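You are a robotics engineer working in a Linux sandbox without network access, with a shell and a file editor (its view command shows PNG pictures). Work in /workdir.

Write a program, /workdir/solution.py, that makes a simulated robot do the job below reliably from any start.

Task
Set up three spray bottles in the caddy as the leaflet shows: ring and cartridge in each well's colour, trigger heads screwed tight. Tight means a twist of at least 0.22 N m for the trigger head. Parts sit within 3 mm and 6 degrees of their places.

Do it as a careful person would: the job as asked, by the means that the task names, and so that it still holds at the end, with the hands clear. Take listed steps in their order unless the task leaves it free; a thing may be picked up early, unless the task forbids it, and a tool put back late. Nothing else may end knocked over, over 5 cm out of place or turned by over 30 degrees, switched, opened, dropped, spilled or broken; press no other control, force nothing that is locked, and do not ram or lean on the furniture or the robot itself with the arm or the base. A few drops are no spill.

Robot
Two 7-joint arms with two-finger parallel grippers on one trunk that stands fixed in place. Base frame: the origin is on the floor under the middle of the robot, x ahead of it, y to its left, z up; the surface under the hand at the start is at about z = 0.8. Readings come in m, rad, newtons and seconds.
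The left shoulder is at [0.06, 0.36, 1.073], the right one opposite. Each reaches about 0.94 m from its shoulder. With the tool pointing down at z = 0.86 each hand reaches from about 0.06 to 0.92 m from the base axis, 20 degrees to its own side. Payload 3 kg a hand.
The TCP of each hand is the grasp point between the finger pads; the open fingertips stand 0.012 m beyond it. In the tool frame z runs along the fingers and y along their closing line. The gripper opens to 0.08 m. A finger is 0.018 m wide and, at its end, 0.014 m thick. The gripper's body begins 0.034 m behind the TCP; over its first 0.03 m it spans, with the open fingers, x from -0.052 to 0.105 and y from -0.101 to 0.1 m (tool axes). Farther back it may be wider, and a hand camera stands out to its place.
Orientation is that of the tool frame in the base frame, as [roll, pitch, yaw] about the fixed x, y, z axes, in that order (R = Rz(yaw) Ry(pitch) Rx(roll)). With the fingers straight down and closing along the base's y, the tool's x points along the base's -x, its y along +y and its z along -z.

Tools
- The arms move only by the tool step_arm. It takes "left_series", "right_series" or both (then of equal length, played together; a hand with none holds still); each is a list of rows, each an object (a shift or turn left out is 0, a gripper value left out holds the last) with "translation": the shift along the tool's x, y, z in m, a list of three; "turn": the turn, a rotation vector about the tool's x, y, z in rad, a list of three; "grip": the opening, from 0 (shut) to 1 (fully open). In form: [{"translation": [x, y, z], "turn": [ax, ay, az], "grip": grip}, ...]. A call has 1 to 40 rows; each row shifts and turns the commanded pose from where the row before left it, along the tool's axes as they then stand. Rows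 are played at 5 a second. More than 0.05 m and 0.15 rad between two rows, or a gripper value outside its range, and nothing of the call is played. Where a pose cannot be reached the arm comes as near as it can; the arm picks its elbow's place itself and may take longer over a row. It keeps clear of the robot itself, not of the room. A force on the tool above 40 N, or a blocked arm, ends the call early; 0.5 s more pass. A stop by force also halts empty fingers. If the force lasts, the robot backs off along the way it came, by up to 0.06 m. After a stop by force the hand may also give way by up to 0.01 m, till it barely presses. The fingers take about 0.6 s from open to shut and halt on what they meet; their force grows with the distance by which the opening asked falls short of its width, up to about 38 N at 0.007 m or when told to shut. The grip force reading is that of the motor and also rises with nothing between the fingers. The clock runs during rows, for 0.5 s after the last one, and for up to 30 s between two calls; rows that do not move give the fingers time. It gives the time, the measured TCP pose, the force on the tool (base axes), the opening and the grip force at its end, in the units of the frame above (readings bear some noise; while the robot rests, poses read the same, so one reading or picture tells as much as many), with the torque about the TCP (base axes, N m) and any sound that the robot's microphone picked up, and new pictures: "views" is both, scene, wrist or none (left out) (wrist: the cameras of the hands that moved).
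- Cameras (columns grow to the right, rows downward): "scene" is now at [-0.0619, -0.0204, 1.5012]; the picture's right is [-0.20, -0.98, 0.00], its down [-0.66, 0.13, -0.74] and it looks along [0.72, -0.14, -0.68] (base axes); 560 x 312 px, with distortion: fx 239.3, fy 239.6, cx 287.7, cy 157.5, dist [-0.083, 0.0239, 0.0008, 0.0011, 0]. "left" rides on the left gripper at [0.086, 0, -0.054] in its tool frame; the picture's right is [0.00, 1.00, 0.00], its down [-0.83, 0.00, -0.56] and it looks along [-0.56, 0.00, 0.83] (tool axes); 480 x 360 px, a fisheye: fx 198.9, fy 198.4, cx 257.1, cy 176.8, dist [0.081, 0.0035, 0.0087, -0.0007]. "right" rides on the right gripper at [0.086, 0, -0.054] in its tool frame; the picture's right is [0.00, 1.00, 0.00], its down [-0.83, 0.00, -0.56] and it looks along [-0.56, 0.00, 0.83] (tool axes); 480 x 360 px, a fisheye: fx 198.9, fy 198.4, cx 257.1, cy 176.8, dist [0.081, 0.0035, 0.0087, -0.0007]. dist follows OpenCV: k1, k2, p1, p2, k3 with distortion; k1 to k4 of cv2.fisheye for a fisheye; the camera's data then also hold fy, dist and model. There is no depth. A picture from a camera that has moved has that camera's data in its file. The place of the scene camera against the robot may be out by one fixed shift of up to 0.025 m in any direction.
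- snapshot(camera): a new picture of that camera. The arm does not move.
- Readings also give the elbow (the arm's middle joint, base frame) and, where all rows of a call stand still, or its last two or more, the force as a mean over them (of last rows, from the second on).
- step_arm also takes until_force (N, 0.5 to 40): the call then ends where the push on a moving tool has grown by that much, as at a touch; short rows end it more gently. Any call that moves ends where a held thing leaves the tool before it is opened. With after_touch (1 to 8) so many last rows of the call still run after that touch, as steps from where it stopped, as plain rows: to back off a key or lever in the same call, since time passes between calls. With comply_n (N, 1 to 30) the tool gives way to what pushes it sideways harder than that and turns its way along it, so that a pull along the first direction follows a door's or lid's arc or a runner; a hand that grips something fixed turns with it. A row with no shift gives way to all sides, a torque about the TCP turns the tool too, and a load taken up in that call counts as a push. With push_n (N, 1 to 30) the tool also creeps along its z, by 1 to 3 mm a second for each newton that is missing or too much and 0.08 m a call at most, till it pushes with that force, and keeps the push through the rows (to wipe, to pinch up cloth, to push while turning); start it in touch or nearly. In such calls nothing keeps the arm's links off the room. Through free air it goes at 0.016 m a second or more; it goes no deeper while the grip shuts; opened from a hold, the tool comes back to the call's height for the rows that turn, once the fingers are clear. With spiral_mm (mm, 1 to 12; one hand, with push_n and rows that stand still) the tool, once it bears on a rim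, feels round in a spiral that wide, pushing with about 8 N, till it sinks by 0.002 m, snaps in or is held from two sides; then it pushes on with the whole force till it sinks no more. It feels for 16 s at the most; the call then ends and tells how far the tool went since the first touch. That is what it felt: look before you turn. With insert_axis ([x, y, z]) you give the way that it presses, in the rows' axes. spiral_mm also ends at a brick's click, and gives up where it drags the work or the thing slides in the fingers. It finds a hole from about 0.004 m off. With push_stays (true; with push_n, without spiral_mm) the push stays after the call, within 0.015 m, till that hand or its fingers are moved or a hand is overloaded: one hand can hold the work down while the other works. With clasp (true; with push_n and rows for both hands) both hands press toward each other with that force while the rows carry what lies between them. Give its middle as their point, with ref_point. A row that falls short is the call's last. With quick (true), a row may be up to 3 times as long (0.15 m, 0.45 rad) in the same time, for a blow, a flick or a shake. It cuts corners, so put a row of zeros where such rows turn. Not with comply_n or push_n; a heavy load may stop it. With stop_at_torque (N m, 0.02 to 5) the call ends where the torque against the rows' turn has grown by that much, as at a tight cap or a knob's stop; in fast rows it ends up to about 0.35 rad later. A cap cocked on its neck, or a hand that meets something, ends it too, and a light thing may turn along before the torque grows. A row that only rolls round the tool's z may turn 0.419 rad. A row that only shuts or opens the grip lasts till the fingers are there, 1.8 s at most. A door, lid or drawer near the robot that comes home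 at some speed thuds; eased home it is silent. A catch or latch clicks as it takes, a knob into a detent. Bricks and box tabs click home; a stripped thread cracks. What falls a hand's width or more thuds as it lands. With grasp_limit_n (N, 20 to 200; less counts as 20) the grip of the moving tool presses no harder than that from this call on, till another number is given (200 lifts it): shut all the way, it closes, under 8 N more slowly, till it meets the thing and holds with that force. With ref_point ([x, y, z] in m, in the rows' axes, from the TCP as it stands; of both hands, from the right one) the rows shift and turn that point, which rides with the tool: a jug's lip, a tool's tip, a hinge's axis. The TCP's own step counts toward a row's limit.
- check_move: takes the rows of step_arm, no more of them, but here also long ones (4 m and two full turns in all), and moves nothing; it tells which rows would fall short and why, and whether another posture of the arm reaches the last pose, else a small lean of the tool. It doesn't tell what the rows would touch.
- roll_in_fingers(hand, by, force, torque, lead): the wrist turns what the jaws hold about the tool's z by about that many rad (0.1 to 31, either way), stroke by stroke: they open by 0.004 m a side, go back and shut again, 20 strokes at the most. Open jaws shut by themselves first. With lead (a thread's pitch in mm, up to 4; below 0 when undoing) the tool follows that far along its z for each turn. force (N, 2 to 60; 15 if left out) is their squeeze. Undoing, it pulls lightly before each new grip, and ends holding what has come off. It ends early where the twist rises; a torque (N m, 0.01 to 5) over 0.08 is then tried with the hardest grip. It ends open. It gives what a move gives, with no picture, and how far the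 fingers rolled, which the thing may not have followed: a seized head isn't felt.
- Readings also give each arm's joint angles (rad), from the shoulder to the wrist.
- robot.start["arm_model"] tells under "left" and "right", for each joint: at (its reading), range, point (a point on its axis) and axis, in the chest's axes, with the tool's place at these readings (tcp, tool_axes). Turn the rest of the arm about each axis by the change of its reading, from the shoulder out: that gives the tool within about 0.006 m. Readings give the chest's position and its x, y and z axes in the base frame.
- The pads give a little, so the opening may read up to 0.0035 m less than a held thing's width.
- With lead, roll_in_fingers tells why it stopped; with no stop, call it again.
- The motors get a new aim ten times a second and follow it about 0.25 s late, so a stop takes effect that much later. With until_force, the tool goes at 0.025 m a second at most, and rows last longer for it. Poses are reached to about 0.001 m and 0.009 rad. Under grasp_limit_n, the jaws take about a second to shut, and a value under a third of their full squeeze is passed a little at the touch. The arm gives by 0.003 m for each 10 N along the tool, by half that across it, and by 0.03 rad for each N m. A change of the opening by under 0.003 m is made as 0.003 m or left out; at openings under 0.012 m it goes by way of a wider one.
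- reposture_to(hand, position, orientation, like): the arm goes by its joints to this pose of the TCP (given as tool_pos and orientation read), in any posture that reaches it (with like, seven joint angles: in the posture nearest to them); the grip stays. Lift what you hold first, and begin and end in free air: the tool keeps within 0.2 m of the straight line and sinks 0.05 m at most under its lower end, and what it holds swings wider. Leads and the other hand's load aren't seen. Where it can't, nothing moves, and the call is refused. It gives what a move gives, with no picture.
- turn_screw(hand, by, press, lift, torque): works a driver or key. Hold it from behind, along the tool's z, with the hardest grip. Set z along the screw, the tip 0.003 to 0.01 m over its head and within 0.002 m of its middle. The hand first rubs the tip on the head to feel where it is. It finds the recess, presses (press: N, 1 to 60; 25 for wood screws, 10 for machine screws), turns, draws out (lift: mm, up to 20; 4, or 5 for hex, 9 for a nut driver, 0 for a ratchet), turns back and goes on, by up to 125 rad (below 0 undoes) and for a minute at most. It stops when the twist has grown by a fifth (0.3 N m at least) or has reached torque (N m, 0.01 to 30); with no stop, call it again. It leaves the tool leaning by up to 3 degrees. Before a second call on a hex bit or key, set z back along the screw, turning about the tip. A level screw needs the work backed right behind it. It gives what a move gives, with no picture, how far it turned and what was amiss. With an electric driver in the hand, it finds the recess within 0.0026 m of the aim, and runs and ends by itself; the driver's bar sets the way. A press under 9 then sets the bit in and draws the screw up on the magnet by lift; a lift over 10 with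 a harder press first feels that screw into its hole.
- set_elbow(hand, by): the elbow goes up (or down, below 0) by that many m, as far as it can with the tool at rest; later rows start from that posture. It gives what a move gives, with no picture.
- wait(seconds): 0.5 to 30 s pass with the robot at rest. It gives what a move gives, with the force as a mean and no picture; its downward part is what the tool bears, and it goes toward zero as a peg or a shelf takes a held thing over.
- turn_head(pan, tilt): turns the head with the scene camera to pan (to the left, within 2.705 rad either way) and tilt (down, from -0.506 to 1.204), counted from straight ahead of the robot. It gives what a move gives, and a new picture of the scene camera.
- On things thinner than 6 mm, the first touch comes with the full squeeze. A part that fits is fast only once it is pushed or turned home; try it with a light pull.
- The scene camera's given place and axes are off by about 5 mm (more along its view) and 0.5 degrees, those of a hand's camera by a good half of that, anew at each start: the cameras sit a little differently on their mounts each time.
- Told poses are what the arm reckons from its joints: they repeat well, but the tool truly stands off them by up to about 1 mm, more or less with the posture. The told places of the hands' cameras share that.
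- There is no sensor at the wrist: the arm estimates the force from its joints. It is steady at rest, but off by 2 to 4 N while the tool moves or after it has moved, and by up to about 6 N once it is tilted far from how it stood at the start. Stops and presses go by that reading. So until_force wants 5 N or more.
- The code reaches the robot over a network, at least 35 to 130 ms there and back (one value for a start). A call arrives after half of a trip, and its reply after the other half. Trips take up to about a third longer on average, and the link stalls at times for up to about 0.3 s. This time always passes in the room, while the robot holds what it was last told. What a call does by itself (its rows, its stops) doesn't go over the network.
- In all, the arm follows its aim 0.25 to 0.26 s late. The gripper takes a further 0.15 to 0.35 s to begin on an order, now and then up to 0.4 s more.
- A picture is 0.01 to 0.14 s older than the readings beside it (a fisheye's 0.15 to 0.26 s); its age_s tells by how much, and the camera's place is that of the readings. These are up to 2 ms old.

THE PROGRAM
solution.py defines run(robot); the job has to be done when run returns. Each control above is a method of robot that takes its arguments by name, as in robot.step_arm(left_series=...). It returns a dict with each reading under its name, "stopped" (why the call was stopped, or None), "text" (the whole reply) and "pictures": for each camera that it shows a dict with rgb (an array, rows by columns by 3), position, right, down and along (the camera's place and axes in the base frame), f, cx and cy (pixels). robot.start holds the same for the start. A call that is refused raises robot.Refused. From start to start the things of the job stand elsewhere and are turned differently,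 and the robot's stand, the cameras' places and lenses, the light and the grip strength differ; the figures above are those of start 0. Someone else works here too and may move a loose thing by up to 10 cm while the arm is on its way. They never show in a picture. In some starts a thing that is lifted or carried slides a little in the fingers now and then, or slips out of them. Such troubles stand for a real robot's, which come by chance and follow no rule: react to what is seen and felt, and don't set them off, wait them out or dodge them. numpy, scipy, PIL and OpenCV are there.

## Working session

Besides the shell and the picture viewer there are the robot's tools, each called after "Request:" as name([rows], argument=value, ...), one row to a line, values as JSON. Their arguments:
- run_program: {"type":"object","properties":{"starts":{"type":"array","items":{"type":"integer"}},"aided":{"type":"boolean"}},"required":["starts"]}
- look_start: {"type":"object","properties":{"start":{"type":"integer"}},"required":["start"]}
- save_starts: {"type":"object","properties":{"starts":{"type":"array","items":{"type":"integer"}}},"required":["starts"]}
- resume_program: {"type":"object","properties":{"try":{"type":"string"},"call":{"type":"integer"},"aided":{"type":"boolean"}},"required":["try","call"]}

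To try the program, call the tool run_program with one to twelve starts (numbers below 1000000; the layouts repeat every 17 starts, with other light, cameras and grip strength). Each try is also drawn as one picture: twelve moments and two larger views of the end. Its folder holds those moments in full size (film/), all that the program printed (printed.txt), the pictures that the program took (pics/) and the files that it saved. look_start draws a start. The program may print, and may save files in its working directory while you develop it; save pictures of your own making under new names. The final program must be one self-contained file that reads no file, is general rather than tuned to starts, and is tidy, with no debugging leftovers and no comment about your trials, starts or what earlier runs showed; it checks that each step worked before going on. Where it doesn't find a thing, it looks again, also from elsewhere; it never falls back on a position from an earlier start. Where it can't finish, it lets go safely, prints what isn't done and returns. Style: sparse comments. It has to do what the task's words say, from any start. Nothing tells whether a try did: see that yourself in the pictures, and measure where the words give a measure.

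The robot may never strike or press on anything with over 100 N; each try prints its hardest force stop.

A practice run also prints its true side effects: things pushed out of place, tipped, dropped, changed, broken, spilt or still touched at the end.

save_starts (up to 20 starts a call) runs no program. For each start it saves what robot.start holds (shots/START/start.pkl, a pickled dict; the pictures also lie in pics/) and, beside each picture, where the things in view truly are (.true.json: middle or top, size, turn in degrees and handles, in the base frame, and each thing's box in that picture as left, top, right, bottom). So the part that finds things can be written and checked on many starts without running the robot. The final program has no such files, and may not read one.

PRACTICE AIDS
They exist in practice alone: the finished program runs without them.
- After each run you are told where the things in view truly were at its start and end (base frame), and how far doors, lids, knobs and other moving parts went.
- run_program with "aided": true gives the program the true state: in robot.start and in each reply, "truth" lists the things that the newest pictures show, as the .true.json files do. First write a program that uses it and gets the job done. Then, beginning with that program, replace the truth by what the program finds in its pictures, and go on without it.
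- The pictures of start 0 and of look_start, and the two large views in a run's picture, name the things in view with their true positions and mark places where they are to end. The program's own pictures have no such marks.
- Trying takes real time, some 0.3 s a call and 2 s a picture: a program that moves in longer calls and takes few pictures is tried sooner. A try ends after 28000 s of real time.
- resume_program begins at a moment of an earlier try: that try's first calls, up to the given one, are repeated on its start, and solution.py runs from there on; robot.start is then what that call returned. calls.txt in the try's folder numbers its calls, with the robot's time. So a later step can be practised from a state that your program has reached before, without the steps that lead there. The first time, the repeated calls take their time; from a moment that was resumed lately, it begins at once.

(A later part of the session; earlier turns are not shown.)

```bash
cd /workdir && cat src/i_job.py
```

```text
# ---------------------------------------------------------------- the job

IN_HAND = np.array([0.4 * MM, 0.15 * MM, 3 * MM, 0.1 * DEG, 0.3 * DEG, 0.15 * DEG])
SWUNG = np.array([0.01 * MM, 0.01 * MM, 0.01 * MM, 1 * DEG, 1 * DEG, 1 * DEG])
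COLLAR_ON = 24 * MM  # above its seat; from there on the thread may catch, and a head would lift its bottle
EASY = 24
TIGHT = 0.42
PATIENCE = 10  # troubles in a row, with no part set up between them


def sighted_tube(view, grip):
    """The tube of a held head, swung about the grip till its end lies where the view shows it."""
    guesses, across = [], unit(np.cross(Y, grip[:3, 2]))
    for ahead, aside in itertools.product((0, -1.5, 1.5), (0, -1, 1)):
        guess = Body("tube", view.tool @ turn(Y, ahead * DEG) @ turn(across, aside * DEG) @ grip)
        fit([guess], [view], SWUNG, FINE, frame=view.tool)
        guess.score = support(guess, [view]) - 0.02 * abs(ahead) - 0.02 * abs(aside)
        guesses.append(guess)
    return max(guesses, key=lambda guess: guess.score)


class Job(Scout):
    def __init__(self, robot):
        super().__init__(robot)
        self.focus = None  # where to look again after trouble
        self.clear = set()  # parts that the bottles will not shut in
        self.tried = []  # places at which the part in the hand was to be put down

    def progress(self):
        wells = self.scene.wells if self.scene else []
        return sum(len(well.parts) - well.unsure for well in wells) if wells else -1

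    def run(self):
        troubles, best, doubt = 0, -1, False
        while troubles < PATIENCE and (doubt or self.progress() < len(NAMES)):
            try:
                self.step(doubt)
                doubt = False
            except Exception as trouble:
                print(f"Trying again: {trouble}.")
                troubles, doubt = troubles + 1, True
            if not doubt and self.progress() > best:
                troubles, best, self.scene.give = 0, self.progress(), 0.0
        self.finish()

    def step(self, doubt):
        if self.progress() < 0:
            self.survey()
        elif doubt:
            self.recover()
        elif self.held():
            self.deliver()
        elif unsure := [well for well in self.scene.wells if well.unsure]:
            self.make_fast(unsure[0])
        else:
            self.take(self.choose())

    def recover(self):
        if self.held() and self.plan.body in self.scene.seated():
            self.release()
        elif self.held() and not self.holding():
            self.grip, self.focus = None, self.rig.tool(self.plan.arm)[:3, 3]
        for arm in [arm for arm in self.arms if self.rig.tool(arm)[2, 3] < MAT + 0.22]:
            if not any(self.withdraw(arm) for _ in range(2)) and self.load(arm) is not None:
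                self.focus = self.rig.tool(arm)[:3, 3]
                self.let_go()
        if self.held():
            if self.plan.goal.kind == "well":
                self.follow_caddy(self.plan.arm)
            return
        point, self.focus = self.focus, None
        if point is not None:
            self.review(point)
        if point is None or self.scene.missing():
            self.review()

    def finish(self):
        for step in (self.put_away, self.let_go, lambda: self.park(self.arms[0]), lambda: self.park(self.arms[1])):
            try:
                step()
            except Exception as trouble:
                print(f"While finishing: {trouble}.")
        if self.progress() < 0:
            print("Not done: the caddy was not found, so nothing is set up.")
            return
        undone = [f"{kind} of the {well.colour} well" for kind in PARTS for well in self.scene.wells
                  if kind not in well.parts or well.unsure and kind == well.top.kind]
        print(f"Not done: {', '.join(undone)}." if undone else "All three bottles are set up.")

    def put_away(self):
        if self.held() and self.plan.body in self.scene.seated():
            self.release()
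        elif self.held() and self.holding():
            self.replan(onward=False)
            self.put_down()

    def let_go(self):
        """Sets a part that is still in the hand down on whatever is under it."""
        if self.held() and self.holding():
            arm, T = self.plan.arm, self.rig.tool(self.plan.arm)
            self.rig.slide(arm, [shift(Z, MAT - T[2, 3]) @ T], until_force=7)
            self.rig.grip(arm, self.plan.opening)
            self.grip = None
            self.withdraw(arm)

    # Choosing the next move

    def choose(self):
        scene, kind = self.scene, self.scene.stage()
        self.focus = None
        plan = self.best_move(list(filter(scene.over_wells, scene.loose)))
        if not plan and kind == "bottle":
            shut_in = [body for body in scene.loose if body.kind != kind and not self.stays_in_reach(body)]
            plan = first(map(self.aside, shut_in)) or first(map(self.unblock, shut_in))
        bodies = [body for body in scene.loose if body.kind == kind]
        plan = plan or self.best_move(list(filter(standing, bodies)) or bodies)
        if not plan:
            scene.give = min(scene.give + 10 * MM * bool(bodies), 30 * MM)
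            raise Trouble(f"no {kind} is in reach" if bodies else f"a {kind} is missing")
        return plan

    def best_move(self, bodies):
        """Takes one of the bodies to its place if that is easy, else aside, else frees one."""
        plan = cheapest(self.direct(body, self.scene.world(body)) for body in bodies if body.kind == self.scene.stage())
        if not plan or plan.cost > EASY:
            plan = cheapest([plan] + [self.aside(body) for body in bodies if not standing(body)])
        return plan or first(map(self.unblock, bodies))

    def direct(self, body, world):
        goals = self.scene.goal_for(self.arms, world, body).variants()
        return cheapest(plan_move(self.arms, world, body, goal) for goal in goals)

    def graspable(self, body, world):
        holds = rough_holds(self.arms, world, body, False)
        return any(reach(arm, world, body.T[None], holds, holds.cost)[0].min(initial=np.inf) < 7 for arm in self.arms)

    def stays_in_reach(self, body):
        if body not in self.clear and not body.moves:
            later = self.scene.later(body)
            plan = self.direct(body, later)
            if not (plan and plan.cost < EASY or self.graspable(body, later)):
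                return False
        self.clear.add(body)
        return True

    def aside(self, body, avoid=()):
        """A plan that moves the body to a better place on the mat."""
        def roughly(rest=None):
            holds = rough_holds(self.arms, world, body, rest=rest)
            return first(plan_move(self.arms, world, body, variant, holds) for variant in goal.variants())

        world, goal = self.scene.world(body), body.moves < 3 and self.scene.layby_for(self.arms, body, avoid)
        if not goal:
            return None
        plan = plan_move(self.arms, world, body, goal)
        if not plan or plan.cost > goal.cost.min() + 9:
            plan = cheapest([plan, roughly()])
        plan = plan or first(map(roughly, goal.turned_from(body.T)))
        if plan:
            plan.cost += 6 * body.moves
        return plan

    def unblock(self, body):
        """A plan that moves away a neighbour which keeps the hand from the body."""
        others = sorted((other for other in self.scene.loose if other is not body and not standing(other)),
                        key=lambda other: np.linalg.norm(other.centre - body.centre))
        around = body.centre + MM * lathe((50, 0), (100, 0), sides=16)
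        for count in range(1, min(len(others), 3) + 1):
            if self.graspable(body, self.scene.world(body, *others[:count])):
                return first(self.aside(other, [around]) for other in others[count - 1::-1])
        return None

    # Taking a part

    def holding(self):
        if self.rig.now["stopped"]:
            self.rig.pause(1.0)
        return self.rig.width(self.plan.arm) > 1 * MM

    def dip(self, T):
        """How far below the mat the load could hang with the tool at the pose."""
        return MAT - carry(T, self.sweep(self.plan.arm))[:, 2].min()

    def take(self, plan):
        self.grasp(plan)
        self.scene.loose.remove(plan.body)
        if not standing(plan.body):
            self.rise(plan.arm)
            T = self.rig.tool(plan.arm)
            if (short := self.dip(T) + 15 * MM) > 0:
                self.rig.slide(plan.arm, [shift(Z, short) @ T], 5 * MM, until_force=10)
            return
        T = shift(Z, LIFT) @ self.rig.tool(plan.arm)
        for _ in range(2):
            self.rig.slide(plan.arm, [T], until_force=12)
            if not self.holding():
                raise Trouble("the head slipped back into its stand")
            if apart(self.rig.tool(plan.arm), T)[0] < 6 * MM:
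                return
        raise Trouble("the head does not come out of its stand")

    def grasp(self, plan):
        rig, arm, body = self.rig, plan.arm, plan.body
        self.plan, self.focus, self.tried, body.T = plan, body.centre, [], plan.pick
        body.failed.append(body.T @ plan.hold)
        way, gap = way_out(arm, self.scene.world(body), body.T @ plan.hold, plan.opening, part=body.skin)
        step, force = (2.5 * MM, 7) if gap < 5 * MM else (5 * MM, 10)
        self.travel(arm, way[-1], plan.q_pick)
        rig.grip(arm, plan.opening)
        self.aim(body, rig.look(arm), plan.rough)
        way = inv(plan.pick) @ [*way[-2::-1], plan.pick @ plan.hold]
        if apart(way[0], plan.hold)[0] > 45 * MM:
            if rig.slide(arm, body.T @ way[:1], step, until_force=force):
                raise Trouble(f"something is in the way above the {body.name}")
            self.aim(body, rig.look(arm), plan.rough)
        T = body.T @ plan.hold
        if rig.slide(arm, body.T @ way, step, until_force=force) and apart(rig.tool(arm), T)[0] > 2.5 * MM:
            raise Trouble(f"the hand met something on its way to the {body.name}")
        short = (inv(rig.tool(arm)) @ T)[:3, 3] * (1, 0, 1)
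        rig.shut(arm)
        misfit = abs(rig.width(arm) - plan.width + 1.5 * MM)
        if misfit > min(6 * MM, 0.6 * plan.width) or apart(rig.tool(arm), T)[0] > 5 * MM:
            rig.grip(arm, plan.opening)
            raise Trouble(f"the fingers missed the {body.name}")
        self.grip, body.failed = pose(short) @ inv(plan.shut), []

    def aim(self, body, view, rough):
        """Corrects the pose of the part that the hand is about to take; a rough hold has little room for that."""
        if in_view(body, [view], [self.scene.board] + self.scene.bodies(body)) < 0.3:
            return
        slack = FLAT * (1, 1, 1, 1, 1, 1 if SPINS[body.kind] <= 4 or lean(body.T) > 10 * DEG else 0.001)
        T = self.track(body, [view], slack, 0.75 if standing(body) else 1)
        moved = np.inf if T is None else np.linalg.norm(body.at(T).centre - body.centre)
        if moved > (4 if rough else 12) * MM or apart(T, body.T)[1] > 8 * DEG:
            raise Trouble(f"the {body.name} is no longer where it was")
        body.T = shift(unit(body.at(T).centre - body.centre), max(moved - 1.5 * MM, 0)) @ body.T if rough else T

    def withdraw(self, arm):
        """Gets the hand, with what it holds, out into the open; tells whether nothing stopped it."""
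        way, gap = way_out(arm, self.scene.world(), self.rig.tool(arm), self.rig.width(arm), self.load(arm))
        return not self.rig.slide(arm, way, 2.5 * MM if gap < 2 * MM else 5 * MM, until_force=10)

    def rise(self, arm):
        if not self.withdraw(arm) or self.held() and not self.holding():
            raise Trouble(f"the {arm.side} hand was stopped or lost its part on the way up")

    # Putting it down

    def replan(self, onward):
        """Plans anew where to put the part in the hand: on to its goal, else somewhere safe."""
        scene, old, body = self.scene, self.plan, self.plan.body
        world, hold = scene.world(), inv(self.grip)[None]
        holds = Holds(hold, hold, np.array([old.width]), np.array([old.opening]), np.zeros(1), old.rough)
        goals = [scene.goal_for(self.arms, world, body)] if onward else []
        avoid = [carry(T, body.shape.skin) for T in self.tried]
        goals.append(scene.post_goal(self.arms, world) if standing(body) else scene.layby_for(self.arms, body, avoid))
        for variants in (goal.variants() for goal in goals if goal):
            goal, cost, q = min(((goal, *reach(old.arm, world, goal.poses, holds, goal.cost[:, None], goal.hover))
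                                 for goal in variants), key=lambda option: option[1].min())
            if np.isfinite(cost.min()):
                old.goal, old.place, old.q_place = goal, goal.poses[cost.argmin()], q[cost.argmin(), 0]
                return
        old.goal, old.place, old.q_place = Goal("mat", [body.T], SAG[body.kind] + 10 * MM), body.T, old.q_pick

    def deliver(self):
        if self.tried:
            self.replan(onward=len(self.tried) < 4 and not self.plan.rough and self.plan.goal.kind != "mat")
        self.put_down()

    def put_down(self):
        rig, scene, plan = self.rig, self.scene, self.plan
        self.tried.append(plan.place)
        arm, body, goal = plan.arm, plan.body, plan.goal
        self.focus = carry(plan.place, body.shape.centre)
        if goal.kind == "mat":
            goal.mouth = max(goal.mouth, self.dip(plan.place @ inv(self.grip)))
        self.travel(arm, goal.hover @ plan.place @ inv(self.grip), plan.q_place)
        home = self.lower(plan)
        if goal.kind == "well":
            well = scene.well_at(plan.place)
            body.T, well.turn_left = plan.place if body.kind == "head" else well.seat(body.kind), THREAD_TURN
            well.put(body, not home or body.kind == "head")
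            if body.kind == "head" and lean(self.grip) > 176 * DEG:
                self.screw(well)
            home = not well.unsure
        else:
            body.T, body.moves = shift(Z, -goal.drop) @ plan.place, body.moves + (goal.kind == "mat")
            scene.loose.append(body)
        self.release()
        if home:
            self.confirm(body, goal.kind == "well", rig.look(arm))

    def release(self):
        self.grip = None
        self.rig.play(self.plan.arm, [{"grip": float(self.plan.opening / Rig.SPAN)}, {}])
        self.rise(self.plan.arm)

    def confirm(self, body, seated, view):
        T = self.track(body, [view], SEATED if seated and body.kind != "head" else FLAT, 0.75)
        body.T = body.T if T is None else T
        if not self.sits(body, [view]) if seated else T is None:
            raise Trouble(f"the {body.name} is not where it was put")

    def make_fast(self, well):
        """Screws the well's head tight, or presses its top part down, which frees one that hangs cocked."""
        body, rig = well.top, self.rig
        self.focus = body.centre
        plan = plan_move(self.arms, self.scene.world(*well.parts.values()), body, Goal("well", alike_poses(body), 0),
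                         FASTENINGS[body.kind])
        if not plan:
            raise Trouble(f"the {body.name} in the {well.colour} well is out of reach")
        if body.kind == "head":
            self.grasp(plan)
            self.screw(well)
            self.release()
        else:
            T = plan.pick @ plan.hold
            self.travel(plan.arm, shift(Z, HOVER) @ T, plan.q_pick)
            rig.grip(plan.arm, plan.opening)
            rig.slide(plan.arm, [shift(Z, 40 * MM) @ T, T], (5 * MM, 2 * MM), until_force=10)
            well.unsure = apart(rig.tool(plan.arm), T)[0] > 3 * MM
            self.rise(plan.arm)
        if well.unsure:
            raise Trouble(f"the {body.name} does not go down to its seat")
        self.confirm(body, True, rig.look(plan.arm))

    def seen_grip(self, view, by_tube=False):
        """The held part's pose in the tool frame as the view shows it, or None; it may have slid and swung."""
        plan, head = self.plan, self.plan.body.kind == "head"
        downs = [np.arctan2(-T[2, 0], -T[2, 2]) for T in (view.tool, plan.pick @ plan.hold)]
        downs = downs[:1 + (abs(downs[0] - downs[1]) > 30 * DEG)]
        swings = range(-28, 29, 7) if head else (-12, -6, 0, 6, 12) if len(downs) > 1 else [0]
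        guesses, slides = [], (0, 5, 10, 15, -5, -10) if head else (0, 5, 10)
        for slide, down, swing in itertools.product(slides, downs, swings):
            frame = view.tool @ turn(Y, down)
            guess = Body("held head" if head else plan.body.name,
                         frame @ shift(Z, slide * MM) @ turn(Y, swing * DEG - down) @ self.grip)
            fit([guess], [view], IN_HAND * ((2.5, 1, 1, 1, 10, 1) if head else 1), (6, 4, 2.5, 1.5), frame=frame)
            if not any(within(guess.T, other.T, 1 * MM, 0.5 * DEG) for other in guesses):
                distance, angle = apart(inv(view.tool) @ guess.T @ inv(self.grip), pose())
                doubt = 0.005 * distance / MM + 0.004 * angle / DEG + 0.14 * (slide < 0)
                guess.score = support(guess, [view], within=1.5) - doubt
                guesses.append(guess)
        guesses = [guess for guess in sorted(guesses, key=lambda guess: -guess.score)[:4] if guess.score > 0.38]
        for guess in guesses if by_tube else ():
            tube = sighted_tube(view, inv(view.tool) @ guess.T)
            guess.T, guess.score = tube.T if tube.score > 0.45 else guess.T, guess.score + 0.5 * tube.score
        return inv(view.tool) @ max(guesses, key=lambda guess: guess.score).T if guesses else None

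    def check_grip(self, view, planned):
        """Corrects the grip. A head that was taken lying is not fit to go on once it has swung."""
        body = self.plan.body
        seen, by_collar = self.seen_grip(view, body.kind == "head"), body.kind == "head" and not standing(body)
        self.grip = self.grip if seen is None else seen
        if seen is None and by_collar or apart(self.grip, planned)[1] > 8 * DEG:
            self.plan.rough |= by_collar
            raise Trouble(f"the {body.name} has swung in the fingers")

    def anchored(self, plan, view):
        """The place of the plan, corrected by where the view shows what takes the part."""
        scene = self.scene
        if plan.goal.kind == "mat":
            return plan.place
        if apart(scene.well_at(plan.place).seat(plan.body.kind), plan.place)[0] > 40 * MM:
            post = self.sighted(Body("post", pose(np.r_[plan.place[:2, 3], MAT])), [view], SEATED, scene.board)
            return pose(np.r_[post.T[:2, 3], plan.place[2, 3]], plan.place[:3, :3]) if post.score > 0.5 else plan.place
        blind = in_view(scene.caddy, [view], scene.seated()) < 0.15
        T = scene.caddy.T if blind else self.track(scene.caddy, [view], FLAT * 0.2)
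        if T is None:
            raise Trouble("the caddy is no longer where it was")
        place = T @ inv(scene.caddy.T) @ plan.place
        scene.move_caddy(T)
        well = scene.well_at(place)
        if not well.top:
            return place
        seen = self.sighted(well.top, [view], SEATED)
        if seen.score > 0.35:
            change = shift((seen.centre - well.top.centre) * (1, 1, 0), 1)
            place = change @ place
            for part in well.parts.values():
                part.T = change @ part.T
        return place

    def lower(self, plan):
        """Lowers the part into its place and tells whether it got all the way; after a miss it tries a little off."""
        rig, arm, goal, body, planned = self.rig, plan.arm, plan.goal, plan.body, self.grip
        for missed, off in enumerate((0, 0, 2, -2)):
            view = rig.look(arm)
            if not self.holding():
                raise Trouble(f"the {body.name} slipped out of the fingers")
            if goal.kind != "mat" and (body.kind == "head" or missed and body.shape.opaque):
                self.check_grip(view, planned)
            plan.place = self.anchored(plan, view)
            T = plan.place @ inv(self.grip)
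            self.enter(plan, T, shift(unit(np.cross(T[:3, 1], Z)), off * MM))
            left = (rig.tool(arm) - T)[2, 3]
            if goal.kind == "mat" and left < goal.mouth + 5 * MM or body.kind == "head" and left < COLLAR_ON:
                return True
            if body.kind != "head" and left < goal.mouth - 4 * MM:
                return left < 4 * MM
            clear = shift(Z, max(goal.mouth - left, 0) + 12 * MM) @ rig.tool(arm)
            rig.slide(arm, [clear, goal.hover @ T], 15 * MM)
        raise Trouble(f"the {body.name} does not go into its place")

    def enter(self, plan, T, off):
        """Feels its way down to the pose, slowly through the mouth."""
        def descend(heights, steps, force, aside=pose()):
            poses = aside @ shift(Z, MM * np.array(heights)) @ T
            return not rig.slide(arm, poses, MM * np.array(steps), until_force=force)

        def straight():
            view = rig.look(arm)
            if support(Body("held head", view.tool @ self.grip), [view], within=1.5) > 0.45:
                return True
            seen = self.seen_grip(view)
            return standing(plan.body) if seen is None else within(seen, self.grip, np.inf, 6 * DEG)

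        rig, arm, head = self.rig, plan.arm, plan.body.kind == "head"
        mouth, slip = plan.goal.mouth / MM, 5 if head else SAG[plan.body.kind] / MM
        if plan.goal.kind == "mat":
            if not descend((mouth, -2), (5, 3), 7) and (rig.tool(arm) - T)[2, 3] > 8 * MM:
                descend([-2], 3, 7)
        elif (descend((mouth + 25, mouth + slip), 5, 10, off) and descend([mouth - 6 - 4 * head], 1 + slip / 10, 7, off)
              and (not head or descend([mouth - 30], 3, 9) and straight())):
            descend((20, -0.5), (5, 2.5), 11)
            if head and 4 * MM < (rig.tool(arm) - T)[2, 3] < COLLAR_ON:
                rig.play(arm, [{}] * 3, push_n=10, spiral_mm=3, insert_axis=(-T[2, :3]).tolist())

    # Screwing a head on

    def regrip(self, arm, height):
        """Lets go of the head, turns the hand back by half a turn above it, and takes it again at the height."""
        now = self.rig.tool(arm)[2, 3]
        rows = [{"grip": 0.5}, {}, {}] + [{"translation": [0, 0, (now - height - 34 * MM) / 2]}] * 2 + [{}]
        rows += [{"turn": [0, 0, -np.pi / 8]}] * 8 + [{}] + [{"translation": [0, 0, 34 * MM / 3]}] * 3 + [{}]
        if self.rig.play(arm, rows):
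            raise Trouble("the hand met something while turning back over the head")
        self.rig.shut(arm)
        self.grip = turn(Z, np.pi) @ self.grip

    def twist(self, arm, angle, step, **options):
        """Turns the head clockwise under a light push; tells how far it went and whether it was stopped."""
        joint, R, count = self.rig.joints(arm)[6], self.rig.tool(arm)[:3, :3], int(angle / step) + 1
        stopped = self.rig.play(arm, [{"turn": [0, 0, angle / count]}] * count, push_n=10, **options)
        about = self.rig.joints(arm)[6] - joint
        return about + wrap(heading(R.T @ self.rig.tool(arm)[:3, 0]) - about), stopped

    def tighten(self, arm):
        """Turns on in small steps while the twist grows; tells whether it got tight."""
        for step in range(6):
            self.rig.play(arm, [{"turn": [0, 0, 1.7 * DEG]}, {}, {}], push_n=10)
            torque = self.rig.read(arm, "torque")[2]
            if torque > TIGHT or torque < 0.1 * step:
                return torque > TIGHT
        return False

    def screw(self, well):
        """Screws the head in the hand tight, quickly for as long as it is known to have some way to go."""
        rig, arm = self.rig, self.plan.arm
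        seat, end = well.seat("head")[2, 3] + CROWN, min(well.turn_left, 0) - THREAD_TURN
        while well.turn_left > end and self.holding():
            room, quick = arm.high[6] - 0.13 - rig.joints(arm)[6], well.turn_left - 38 * DEG
            if room < (0.15 if quick > 0.1 else 0.8):
                self.regrip(arm, seat + THREAD_TRAVEL * max(well.turn_left / THREAD_TURN, 0))
                continue
            angle, step = (min(room, quick), 0.2) if quick > 0.1 else (min(room - 0.3, 1.5), 0.05)
            gone, stopped = self.twist(arm, angle, step, stop_at_torque=0.3)
            well.turn_left -= max(gone, 0.05)
            if stopped and self.tighten(arm):
                well.top.T, well.unsure = well.seat("head"), False
                return
        raise Trouble("the head does not get tight")


def run(robot):
    Job(robot).run()
```

```bash
cd /workdir && cut -c1-170 runs/052_start236/calls.txt | awk 'NR>=215' | head -130; ls runs/052_start236/pics | grep png | tr '\n' ' '
```

```text
215 408.4 s snapshot
216 411.8 s step_arm
217 413.5 s step_arm
218 417.1 s step_arm
219 418.4 s reposture_to
220 420.4 s reposture_to
221 422.3 s reposture_to
222 424.1 s reposture_to
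223 425.2 s wait
224 425.2 s snapshot
225 430.1 s step_arm
226 432.9 s step_arm
227 434.8 s step_arm
228 435.9 s wait
229 436.0 s snapshot
230 441.0 s step_arm
231 442.2 s step_arm
232 448.6 s step_arm
233 449.6 s wait
234 449.7 s snapshot
235 452.0 s reposture_to
236 454.1 s reposture_to
237 456.1 s reposture_to
238 458.2 s reposture_to
239 460.3 s reposture_to
240 461.2 s reposture_to
241 462.2 s wait
242 462.3 s snapshot
243 466.5 s step_arm
244 468.2 s step_arm
245 473.9 s step_arm
246 476.9 s reposture_to
247 478.0 s wait
248 478.1 s snapshot
249 482.5 s step_arm
250 485.2 s step_arm
251 487.2 s step_arm
252 488.3 s wait
253 488.4 s snapshot
254 493.2 s step_arm
255 497.0 s step_arm
256 502.2 s step_arm
257 503.4 s step_arm
258 507.1 s step_arm
259 512.5 s step_arm
260 513.7 s step_arm
261 518.0 s step_arm
262 519.2 s step_arm
263 520.8 s step_arm
264 522.0 s step_arm
265 523.2 s step_arm
266 524.4 s step_arm
267 525.5 s step_arm
268 526.6 s step_arm
269 531.8 s step_arm
270 533.0 s step_arm
271 534.5 s step_arm
272 538.5 s step_arm
273 539.7 s step_arm
274 540.8 s step_arm
275 543.5 s step_arm
276 547.0 s step_arm
277 548.1 s wait
278 548.2 s snapshot
279 564.8 s reposture_to
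280 565.9 s reposture_to
281 567.1 s step_arm
282 568.2 s wait
283 568.3 s snapshot
284 571.7 s step_arm
285 572.9 s step_arm
286 578.9 s step_arm
287 581.1 s reposture_to
288 582.0 s reposture_to
289 583.1 s wait
290 583.1 s snapshot
291 588.5 s step_arm
292 590.0 s step_arm
293 593.5 s step_arm
294 594.6 s wait
295 594.7 s snapshot
296 598.2 s reposture_to
297 599.4 s step_arm
298 600.4 s wait
299 600.5 s snapshot
300 604.1 s step_arm
301 605.6 s step_arm
302 609.2 s step_arm
303 610.3 s reposture_to
304 612.7 s reposture_to
305 615.0 s reposture_to
306 617.2 s reposture_to
307 618.3 s wait
308 618.4 s snapshot
309 623.2 s step_arm
310 625.8 s step_arm
311 627.8 s step_arm
312 628.8 s wait
313 628.9 s snapshot
314 633.9 s step_arm
315 635.1 s step_arm
316 641.5 s step_arm
317 642.6 s wait
318 642.6 s snapshot
319 644.1 s reposture_to
320 646.4 s reposture_to
321 648.4 s reposture_to
322 650.5 s reposture_to
323 652.7 s reposture_to
324 653.8 s reposture_to
325 654.8 s wait
326 654.9 s snapshot
327 658.5 s step_arm
328 660.2 s step_arm
329 665.9 s step_arm
330 668.7 s reposture_to
331 669.8 s wait
332 669.9 s snapshot
333 674.5 s step_arm
334 677.1 s step_arm
335 679.0 s step_arm
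336 680.1 s wait
337 680.2 s snapshot
338 684.8 s step_arm
339 688.8 s step_arm
340 694.0 s step_arm
341 695.2 s step_arm
342 699.0 s step_arm
343 704.2 s step_arm
344 705.4 s step_arm
000_left.png 000_right.png 000_scene.png 007_right.png 012_right.png 015_right.png 020_right.png 024_right.png 027_right.png 032_left.png 040_left.png 045_left.png 048_left.png 052_left.png 058_right.png 068_right.png 077_right.png 080_right.png 088_right.png 096_right.png 100_right.png 107_right.png 115_right.png 122_right.png 130_right.png 138_right.png 142_right.png 150_right.png 158_right.png 163_right.png 171_right.png 179_right.png 185_right.png 193_right.png 201_right.png 204_right.png 212_right.png 219_right.png 226_right.png 235_right.png 242_right.png 249_right.png 259_right.png 264_right.png 270_right.png 278_right.png 285_right.png 290_right.png 317_right.png 323_right.png 330_right.png 336_right.png 340_right.png 349_right.png 355_right.png 360_right.png 368_right.png 375_right.png 380_right.png 406_right.png 411_right.png 419_right.png 424_right.png 429_right.png 439_right.png 444_right.png 449_right.png 455_right.png 461_right.png 466_right.png 485_right.png 
```

View /workdir/runs/052_start236/film.png

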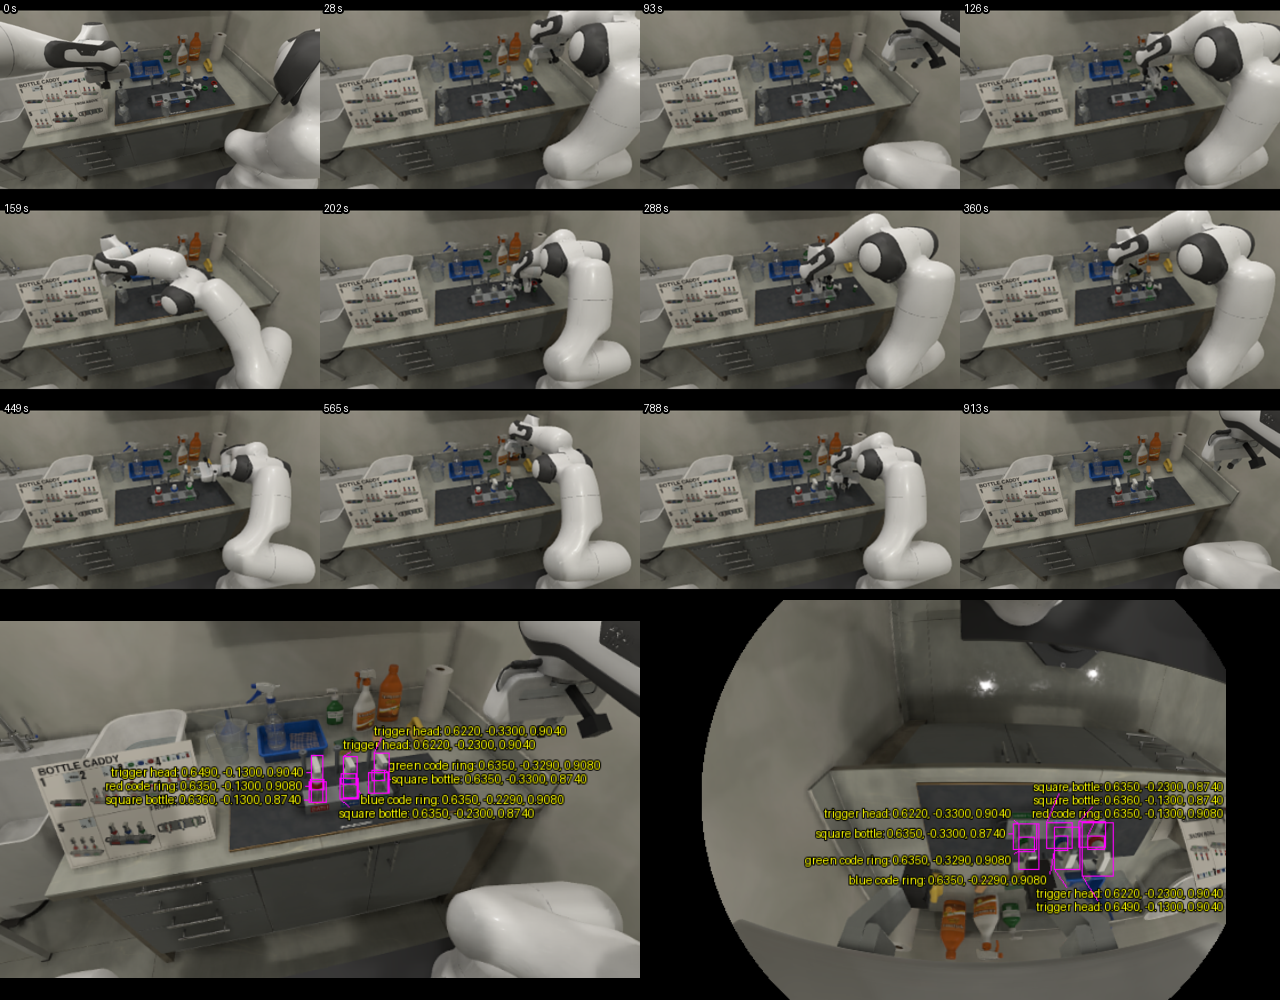

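```bash
cd /workdir && cat src/g_scene.py src/h_eyes.py; cat mont.py fin.py
```

```text
# ---------------------------------------------------------------- what is where

NAMES = ["bottle"] * 3 + ["head"] * 3 + [f"{colour} {kind}" for kind in ("ring", "cartridge") for colour in COLOURS]
SEAT = {"bottle": 4 * MM, "ring": 86.4 * MM, "cartridge": 70.2 * MM, "head": 9 * MM}
MOUTH = {"bottle": 37 * MM, "ring": 30 * MM, "cartridge": 32 * MM, "head": 105 * MM, "post": 110.5 * MM}
THREAD_TURN, THREAD_TRAVEL = 619 * DEG, 5 * MM  # of a head, from the first touch till it is tight
CARTRIDGE_DROP = 14 * MM
LEAFLET_SIDE = [(-0.25, 0.25), (0.4, 1), (-1, 0.26)]


class Well:
    """A well of the caddy, its colour, and the parts that sit in it."""

    def __init__(self, caddy, place, colour):
        self.caddy, self.place, self.colour, self.parts = caddy, place, colour, {}
        self.unsure = False  # the top part has yet to be pressed home or screwed tight
        self.turn_left = 0.0  # the least that its head has yet to be turned

    def seat(self, kind):
        T = self.caddy.T @ pose(self.place * (MM, MM, 0) + SEAT["bottle"] * Z)
        if "bottle" in self.parts:
            T[:3, 3] = self.parts["bottle"].T[:3, 3]
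        return T if kind == "bottle" else T @ shift(Z, SEAT[kind]) @ turn(Z, np.pi * (kind == "head"))

    @property
    def top(self):
        return list(self.parts.values())[-1] if self.parts else None

    def put(self, body, unsure):
        self.parts[body.kind], self.unsure = body, unsure

    def name(self, kind):
        return f"{self.colour} {kind}" if kind in ("ring", "cartridge") else kind


class Scene:
    def __init__(self, board, caddy):
        self.board, self.caddy = board, caddy
        self.fixed, self.loose, self.wells, self.zones = [caddy], [], [], [LEAFLET_SIDE]
        self.give = 0.0  # of the margin round the low things behind the board, for a part that lies among them

    def seated(self):
        return [part for well in self.wells for part in well.parts.values()]

    def bodies(self, *but):
        return [body for body in self.fixed + self.seated() + self.loose if body not in but]

    def missing(self):
        names = list(NAMES)
        for body in self.seated() + self.loose:
            names.remove(body.name)
        return names

    def stage(self):
        """The kind of part whose turn it is, or None when all are in."""
        return next((kind for kind in PARTS if any(kind not in well.parts for well in self.wells)), None)

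    def over_wells(self, body):
        return (abs(carry(inv(self.caddy.T), body.skin)[:, :2]) < (28 * MM, 128 * MM)).all(1).any()

    def move_caddy(self, T):
        change = T @ inv(self.caddy.T)
        for body in [self.caddy] + self.seated():
            body.T = change @ body.T

    def world(self, *but):
        return World(self.board, self.bodies(*but), self.zones, self.give)

    def later(self, body):
        """The world as it will be when it is the body's turn."""
        if body.kind == self.stage():
            return self.world(body)
        stage = PARTS.index(body.kind)
        filled = [Body(well.name(kind), well.seat(kind)) for well in self.wells for kind in PARTS[:stage]]
        waiting = [other for other in self.loose if other is not body and PARTS.index(other.kind) >= stage]
        return World(self.board, self.fixed + filled + waiting, self.zones, self.give)

    def free_posts(self):
        """The poses of a head in each of the posts that hold none."""
        poses = [self.board.T @ pose(post * MM + 4 * MM * Z) for post in POSTS]
        return [T for T in poses if all(apart(T, body.T)[0] > 30 * MM for body in filter(standing, self.loose))]

    def post_goal(self, arms, world):
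        """The free posts from which a head can then be taken from above, or None."""
        poses, holds = spun(self.free_posts(), 24), HOLDS["standing head"]
        cost = np.min([reach(arm, world, poses, holds, holds.cost, shift(Z, LIFT), 240)[0].min(1) for arm in arms], 0)
        return Goal("post", poses, MOUTH["post"], cost, -40 * MM * self.board.T[:3, 0]) if cost.min() < np.inf else None

    def goal_for(self, arms, world, body):
        """Where the body has to go next. A lying head is stood in a post first, so that it ends facing the labels."""
        wells = [well for well in self.wells if well.name(body.kind) == body.name and body.kind not in well.parts]
        if body.kind != "head":
            poses = [well.seat(body.kind) @ shift(Z, CARTRIDGE_DROP * (body.kind == "cartridge")) for well in wells]
            return Goal("well", spun(poses, SPINS[body.kind]), MOUTH[body.kind])
        unscrewed = shift(Z, THREAD_TRAVEL) @ turn(Z, THREAD_TURN)
        poses = spun([well.seat("head") @ unscrewed for well in wells], 24)
        cost = [0.02 * abs(well.place[1]) + 60 * bool(turned) for well in wells for turned in range(24)]
        goal = Goal("well", poses, MOUTH["head"], cost, 50 * MM * self.board.T[:3, 0])
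        return goal if standing(body) else self.post_goal(arms, world) or goal

    def layby_for(self, arms, body, avoid=()):
        later = self.later(body)
        others = np.vstack([np.empty((0, 3)), *avoid])
        return layby(arms, self.board, self.world(body), later, body, self.goal_for(arms, later, body), others)

    def well_at(self, T):
        return min(self.wells, key=lambda well: np.linalg.norm((well.seat("bottle") - T)[:2, 3]))


# ---------------------------------------------------------------- getting about and looking

# Board frame: where the hands look from (x, y, height over the mat, yaw in degrees).
SURVEY = {"right": ((0.02, 0, 0.25, 180), (0, -0.22, 0.25, 90), (-0.05, 0, 0.25, 0), (-0.03, -0.3, 0.25, 0),
                    (0, -0.27, 0.25, -90)),
          "left": ((-0.07, 0.36, 0.3, 90), (0.02, 0.3, 0.3, 180), (-0.12, 0.42, 0.3, 0), (-0.08, 0.08, 0.25, -20),
                   (-0.02, 0.2, 0.27, -90))}
SEATED = np.array([2 * MM, 2 * MM, 0.1 * MM, 0.05 * DEG, 0.05 * DEG, 0.1 * DEG])


class Scout:
    """Moves the hands clear of what is known, and keeps the scene up to date."""

    def __init__(self, robot):
        self.rig = Rig(robot)
        self.arms = self.rig.arms
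        self.scene, self.askew = None, itertools.cycle((0, 0, -35, 35))
        self.plan = self.grip = None  # the plan under way, and the pose of its part in the tool frame

    def held(self):
        return [] if self.grip is None else [self.plan.body]

    def load(self, arm, swings=(0,)):
        """Points of what the arm carries, in the tool frame, swung about the pads by each of the angles."""
        if self.grip is not None and arm is self.plan.arm:
            grips = turn(Y, DEG * np.array(swings)) @ self.grip
            return carry(grips, self.plan.body.shape.skin[::len(swings)]).reshape(-1, 3)
        return None

    def sweep(self, arm):
        """The room that the load may take up: held by something thin, it can swing far."""
        return self.load(arm, (0, -20, 20, -42, 42, -70, 70) if self.rig.width(arm) < 6 * MM else (0, -2, 2))

    def go(self, arm, T, q):
        begin, stops = self.rig.joints(arm), [q]
        if self.scene:
            stops = route(arm, self.scene.world(), begin, q, self.rig.width(arm), self.sweep(arm))
        if not stops:
            raise Trouble(f"there is no clear way for the {arm.side} arm")
        for via in stops[:-1]:
            self.rig.swing(arm, via)
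        self.rig.swing(arm, q, T)

    def park(self, arm):
        if not within(self.rig.tool(arm), arm.parked, 20 * MM, 0.2):
            self.go(arm, arm.parked, arm.parked_joints)

    def travel(self, arm, T, near):
        """Takes the tool to the pose, in a posture near the given one, with the other arm out of the way."""
        for other in self.arms:
            if other is not arm:
                self.park(other)
        q, error = arm.inverse(T[None], near[None], 15, 0)
        if error[0] > 3 * MM:
            raise Trouble(f"the {arm.side} arm does not reach the place")
        self.go(arm, T, q[0])

    def view_from(self, arms, place, yaw):
        """Looks down from the place, higher or leaning where it has to. Gives a list of one view or none."""
        for higher, tilt, arm in itertools.product((0, 0.07), (0, 12, 24, 36), arms):
            sideways = unit(np.cross(place - arm.shoulder, Z))
            T = pose(place + higher * Z) @ turn(sideways, tilt * DEG) @ turn(Z, yaw) @ DOWN
            q, strain = arm.solve(T[None])
            if not np.isfinite(strain[0]) or arm.spare_reach(T[None])[0] < 10 * MM:
                continue
            if self.scene:
                world = self.scene.world()
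                if min(world.gaps(T[None], Rig.SPAN)[0], world.arm_gaps(arm, q)[0]) < 15 * MM:
                    continue
            self.travel(arm, T, q[0])
            if self.load(arm) is None:
                self.rig.grip(arm, Rig.SPAN)
            return [self.rig.look(arm)]
        return []

    def views_around(self, point):
        arms = sorted(self.arms, key=lambda arm: abs(arm.shoulder[1] - point[1]))
        return [view for yaw in np.array((-90, 0, 90, 180)) * DEG for view in self.view_from(
            arms, np.r_[point[:2] - 0.04 * np.array([np.cos(yaw), np.sin(yaw)]), MAT + 0.21], yaw)]

    def views_all_over(self):
        board, askew = self.scene.board.T, next(self.askew)
        arms = sorted(self.arms, key=lambda arm: self.rig.tool(arm)[0, 3], reverse=True)
        return [view for arm in arms for *place, yaw in SURVEY[arm.side] for view in self.view_from(
            [arm], carry(board, np.array(place)), heading(board[:3, 0]) + (yaw + askew) * DEG)]

    def find_caddy(self):
        for arm in self.arms:
            self.rig.slide(arm, [shift(Z, max(1.18 - self.rig.tool(arm)[2, 3], 0)) @ self.rig.tool(arm)])
        for y in (-0.18, 0.05, -0.35):
            caddy, views = Body("caddy", pose((0.6, y, MAT))), self.view_from(self.arms, np.array([0.58, y, 1.22]), 0)
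            if views and locate(caddy, views, yaws=range(-90, 90, 4), anew=True):
                return caddy
        raise Trouble("the caddy is not to be seen")

    def survey(self):
        """Finds the caddy, the board, the leaflet and the parts, and corrects the cameras' mounts."""
        caddy = self.find_caddy()
        board = Body("board", pose(caddy.T[:3, 3] + 35 * MM * X))
        scene = self.scene = Scene(board, caddy)
        views = self.views_all_over()
        pads = [pad_view(own) for arm in self.arms if (own := [view for view in views if view.mount is arm.mount])]
        for view in pads:
            align_on_pads(view)
        fit([caddy, board], views, FLAT, pad_views=pads)
        if not (locate(caddy, views) and locate(board, views, [caddy], range(-8, 9, 2))):
            raise Trouble("the caddy and its board are not seen well enough")
        fit([caddy, board], views, FLAT, FINE, pad_views=pads)
        for view in views:
            view.mask()
        colours = read_labels(caddy, nearest_views(caddy, views))
        if not colours:
            raise Trouble("the labels of the wells cannot be read")
        scene.wells = [Well(caddy, place, colour) for place, colour in zip(WELLS, colours)]
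        leaflet = locate_leaflet(board, [view for view in views if view.mount is self.arms[1].mount])
        if leaflet.score > 0.45:
            scene.fixed, scene.zones = [caddy, leaflet], []
        self.find_parts(views)

    def find_parts(self, views, around=None):
        """Searches the views for the missing parts, and takes a closer look at doubtful places."""
        def sift(near):
            found, guesses = search(scene.missing(), views, [scene.board] + scene.bodies(), scene.board, near)
            scene.loose += found
            return guesses

        def doubtful(guesses):
            visited = []
            for guess in guesses:
                if (len(visited) < 4 and guess.name in scene.missing()
                        and all(np.linalg.norm(guess.centre - point) > 0.1 for point in visited)):
                    visited.append(guess.centre)
                    yield guess.centre
            if scene.missing():
                yield scene.caddy.centre

        scene = self.scene
        rejected = sift(around) if scene.missing() else []
        for place in scene.free_posts() if scene.stage() == "head" else ():
            scene.loose += self.upright_head(place, views)
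        for point in doubtful(rejected) if around is None else ():
            views = views + self.views_around(point)
            sift(point)

    def review(self, around=None):
        """Looks again around a point, or all over, and brings the scene up to date."""
        scene = self.scene
        views = self.views_all_over() if around is None else self.views_around(around)

        def in_sight(body, reach):
            return nearest_views(body, views) and (around is None or np.linalg.norm((body.centre - around)[:2]) < reach)

        caddy, board = scene.caddy.at(scene.caddy.T), scene.board.at(scene.board.T)
        if in_sight(caddy, 0.25):
            if not locate(caddy, views, scene.bodies(scene.caddy)):
                raise Trouble("the caddy is not to be seen")
            scene.move_caddy(caddy.T)
        if locate(board, views, scene.bodies(), ()):
            scene.board.T = board.T
        for body in [body for body in scene.loose if in_sight(body, 0.17)]:
            settle(body, views, [scene.board] + scene.bodies(body))
            polish(body, views, [scene.board] + scene.bodies(body))
            if body.score < body.shape.enough:
                scene.loose.remove(body)
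        for well in scene.wells:
            if in_sight(Body("bottle", well.seat("bottle")), 0.17):
                self.check_well(well, views)
        self.find_parts(views, around)

    def follow_caddy(self, arm):
        """Finds the caddy again with the hand that holds a part."""
        caddy, views = self.scene.caddy.at(self.scene.caddy.T), [self.rig.look(arm)]
        for yaw in (0, 180, 90, None):
            if locate(caddy, views, self.scene.bodies(self.scene.caddy)):
                self.scene.move_caddy(caddy.T)
                return
            if yaw is not None:
                views += self.view_from([arm], caddy.T[:3, 3] + 0.34 * Z, yaw * DEG)

    def upright_head(self, place, views):
        """A missing head that the views show upright at the place, in a list of one or none."""
        if "head" not in self.scene.missing():
            return []
        others = [self.scene.board] + self.scene.bodies()
        guesses = [Body("head", T) for T in spun([place], 36)]
        near = nearest_views(guesses[0], views)
        guesses.sort(key=lambda guess: -support(guess, near, others, 2))
        for guess in guesses[:3]:
            settle(guess, views, others)
        head = max(guesses, key=lambda guess: guess.score)
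        return [head] if head.score > 0.4 and standing(head) and apart(head.T, place)[0] < 25 * MM else []

    def sighted(self, body, views, slack, whole=None):
        """A copy of the body, which may be part of a whole, fitted to the views from where it was."""
        others = [other for other in [self.scene.board] + self.scene.bodies() if other not in (body, whole)]
        others += [held.at(views[0].tool @ self.grip) for held in self.held()]
        seen = body.at(body.T)
        fit([seen], views, slack, COARSE, others)
        seen.score = support(seen, views, others)
        return seen

    def track(self, body, views, slack=FLAT, share=1.0):
        """The body's corrected pose, or None if the views do not show it."""
        seen = self.sighted(body, views, slack)
        return seen.T if seen.score > share * body.shape.enough else None

    def sits(self, body, views):
        """Whether the views show the part on its seat."""
        def tones(view, tone, *profile):
            uv = view.project(carry(body.T, MM * lathe(*profile)))[:, None]
            return sample(view.tones[..., :4], uv)[:, 0, CHANNEL[tone]] * sample(view.valid, uv)[:, 0]

        if body.kind == "ring":
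            return any(np.percentile(tones(view, body.name.split()[0], (19.5, 10)), 70) > 0.25 for view in views)
        if body.kind == "cartridge":  # a dark hole in a light flange
            return any(tones(view, "white", (0, 47), (1.5, 47), (3, 47)).min()
                       < 0.55 * np.percentile(tones(view, "white", (9.5, 48.8)), 20) for view in views)
        T = self.track(body, views, SEATED if body.kind == "bottle" else FLAT, 0.8) if views else None
        return T is not None and apart(T, body.T)[0] < 4 * MM

    def check_well(self, well, views):
        """Takes the well's top part off the record if it is not there, and puts a missing one on it that is."""
        if "head" in well.parts and well.unsure:
            del well.parts["head"]
            well.unsure = False
        if self.scene.stage() == "head" and "head" not in well.parts:
            for head in self.upright_head(shift(Z, THREAD_TRAVEL) @ well.seat("head"), views):
                well.put(head, True)
        if "head" in well.parts:
            return
        if well.top and not self.sits(well.top, nearest_views(well.top, views)):
            del well.parts[well.top.kind]
            well.unsure = False
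        kind = PARTS[len(well.parts)]
        body = Body(well.name(kind), well.seat(kind))
        if kind != "head" and body.name in self.scene.missing() and self.sits(body, nearest_views(body, views)):
            well.put(body, True)
import sys,cv2,numpy as np,glob
run=sys.argv[1]; ids=[int(x) for x in sys.argv[2].split(',')]; k=float(sys.argv[3]) if len(sys.argv)>3 else 1; cols=int(sys.argv[4]) if len(sys.argv)>4 else 3
crop=[int(x) for x in sys.argv[5].split(',')] if len(sys.argv)>5 else None
d=glob.glob(f'runs/{run}*')[0]; ims=[]
for i in ids:
    im=cv2.imread(glob.glob(f'{d}/pics/{i:03d}_*.png')[0])
    if crop: im=im[crop[1]:crop[3],crop[0]:crop[2]]
    im=cv2.resize(im,None,fx=k,fy=k,interpolation=cv2.INTER_CUBIC); im=(255*(im/255.)**0.75).astype(np.uint8); cv2.putText(im,f'#{i}',(4,16),0,.6,(0,255,255),2); ims.append(im)
while len(ims)%cols: ims.append(0*ims[0])
cv2.imwrite('v/a.png',np.vstack([np.hstack(ims[r:r+cols]) for r in range(0,len(ims),cols)]))
from dev import *
import json
from PIL import Image
def fviews(run):
    d=f'runs/{run}/pics'; M={'left':np.zeros(6),'right':np.zeros(6)}; out={}
    seat=rundata('044_start166')[1][0]['seat']
    def mk(i,opening=0.08):
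        f=glob.glob(f'{d}/{i:03d}_*.json')[0]; p=json.load(open(f)); p['rgb']=np.array(Image.open(f[:-4]+'png').convert('RGB')); h=f.split('_')[-1][:-5]
        v=View(p,camera_pose(p)@inv(seat),opening,seat,M[h]); v.hand=h; v.id=i; return v
    ids=sorted(int(os.path.basename(f).split('_')[0]) for f in glob.glob(d+'/*.json')); ids=[i for i in ids if i]
    caddy=Body('caddy',pose((0.6,-.18,MAT))); locate(caddy,[mk(ids[0])],yaws=range(-90,90,4),anew=True)
    board=Body('board',pose(caddy.T[:3,3]+35*MM*X)); V=[mk(i) for i in ids[1:11]]
    pads=[pad_view([v for v in V if v.hand==h]) for h in M]
    fit([caddy,board],V,FLAT,pad_views=pads); locate(caddy,V); locate(board,V,[caddy],range(-8,9,2)); fit([caddy,board],V,FLAT,FINE,pad_views=pads)
    colours=read_labels(caddy,nearest_views(caddy,V)); sc=Scene(board,caddy); sc.wells=[Well(caddy,p,c) for p,c in zip(WELLS,colours)]
    return sc,mk,ids,V
```

```bash
cd /workdir && cut -c1-170 runs/052_start236/calls.txt | awk 'NR>=344' | tr '\n' ';' | sed 's/ s / /g; s/step_arm/S/g; s/reposture_to/R/g; s/snapshot/PIC/g'; python mont.py 052_start236 317,323,330,336,340,349,355,360,368,375,380,406 0.9 4
```

```text
344 705.4 S;345 707.1 S;346 708.3 S;347 709.5 S;348 713.1 S;349 718.2 S;350 719.4 S;351 720.7 S;352 721.9 S;353 723.2 S;354 724.4 S;355 725.5 S;356 730.4 S;357 731.6 S;358 732.7 S;359 735.4 S;360 739.0 S;361 740.0 wait;362 740.1 PIC;363 746.5 R;364 747.8 R;365 748.9 wait;366 749.0 PIC;367 752.4 S;368 753.6 S;369 757.4 S;370 758.8 R;371 761.8 R;372 762.8 R;373 763.8 wait;374 763.9 PIC;375 769.3 S;376 771.1 S;377 774.5 S;378 775.6 wait;379 775.6 PIC;380 779.0 R;381 781.9 R;382 783.1 S;383 784.2 wait;384 784.3 PIC;385 787.9 S;386 789.6 S;387 793.0 S;388 794.1 R;389 796.8 R;390 799.3 R;391 801.7 R;392 802.8 wait;393 802.9 PIC;394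 807.8 S;395 810.3 S;396 812.3 S;397 813.4 wait;398 813.4 PIC;399 818.5 S;400 819.8 S;401 823.3 S;402 824.4 wait;403 824.4 PIC;404 825.9 R;405 828.6 R;406 829.6 R;407 830.7 wait;408 830.7 PIC;409 834.4 S;410 835.8 S;411 841.4 S;412 843.9 R;413 844.9 wait;414 845.0 PIC;415 849.5 S;416 852.3 S;417 854.2 S;418 855.3 wait;419 855.4 PIC;420 860.6 S;421 864.5 S;422 869.7 S;423 870.9 S;424 875.1 S;425 880.1 S;426 881.2 S;427 886.2 S;428 891.4 S;429 892.6 S;430 894.5 S;431 900.1 S;432 901.3 S;433 902.4 S;434 905.0 S;435 908.6 S;436 909.7 wait;437 909.8 PIC;438 912.6 R;
```

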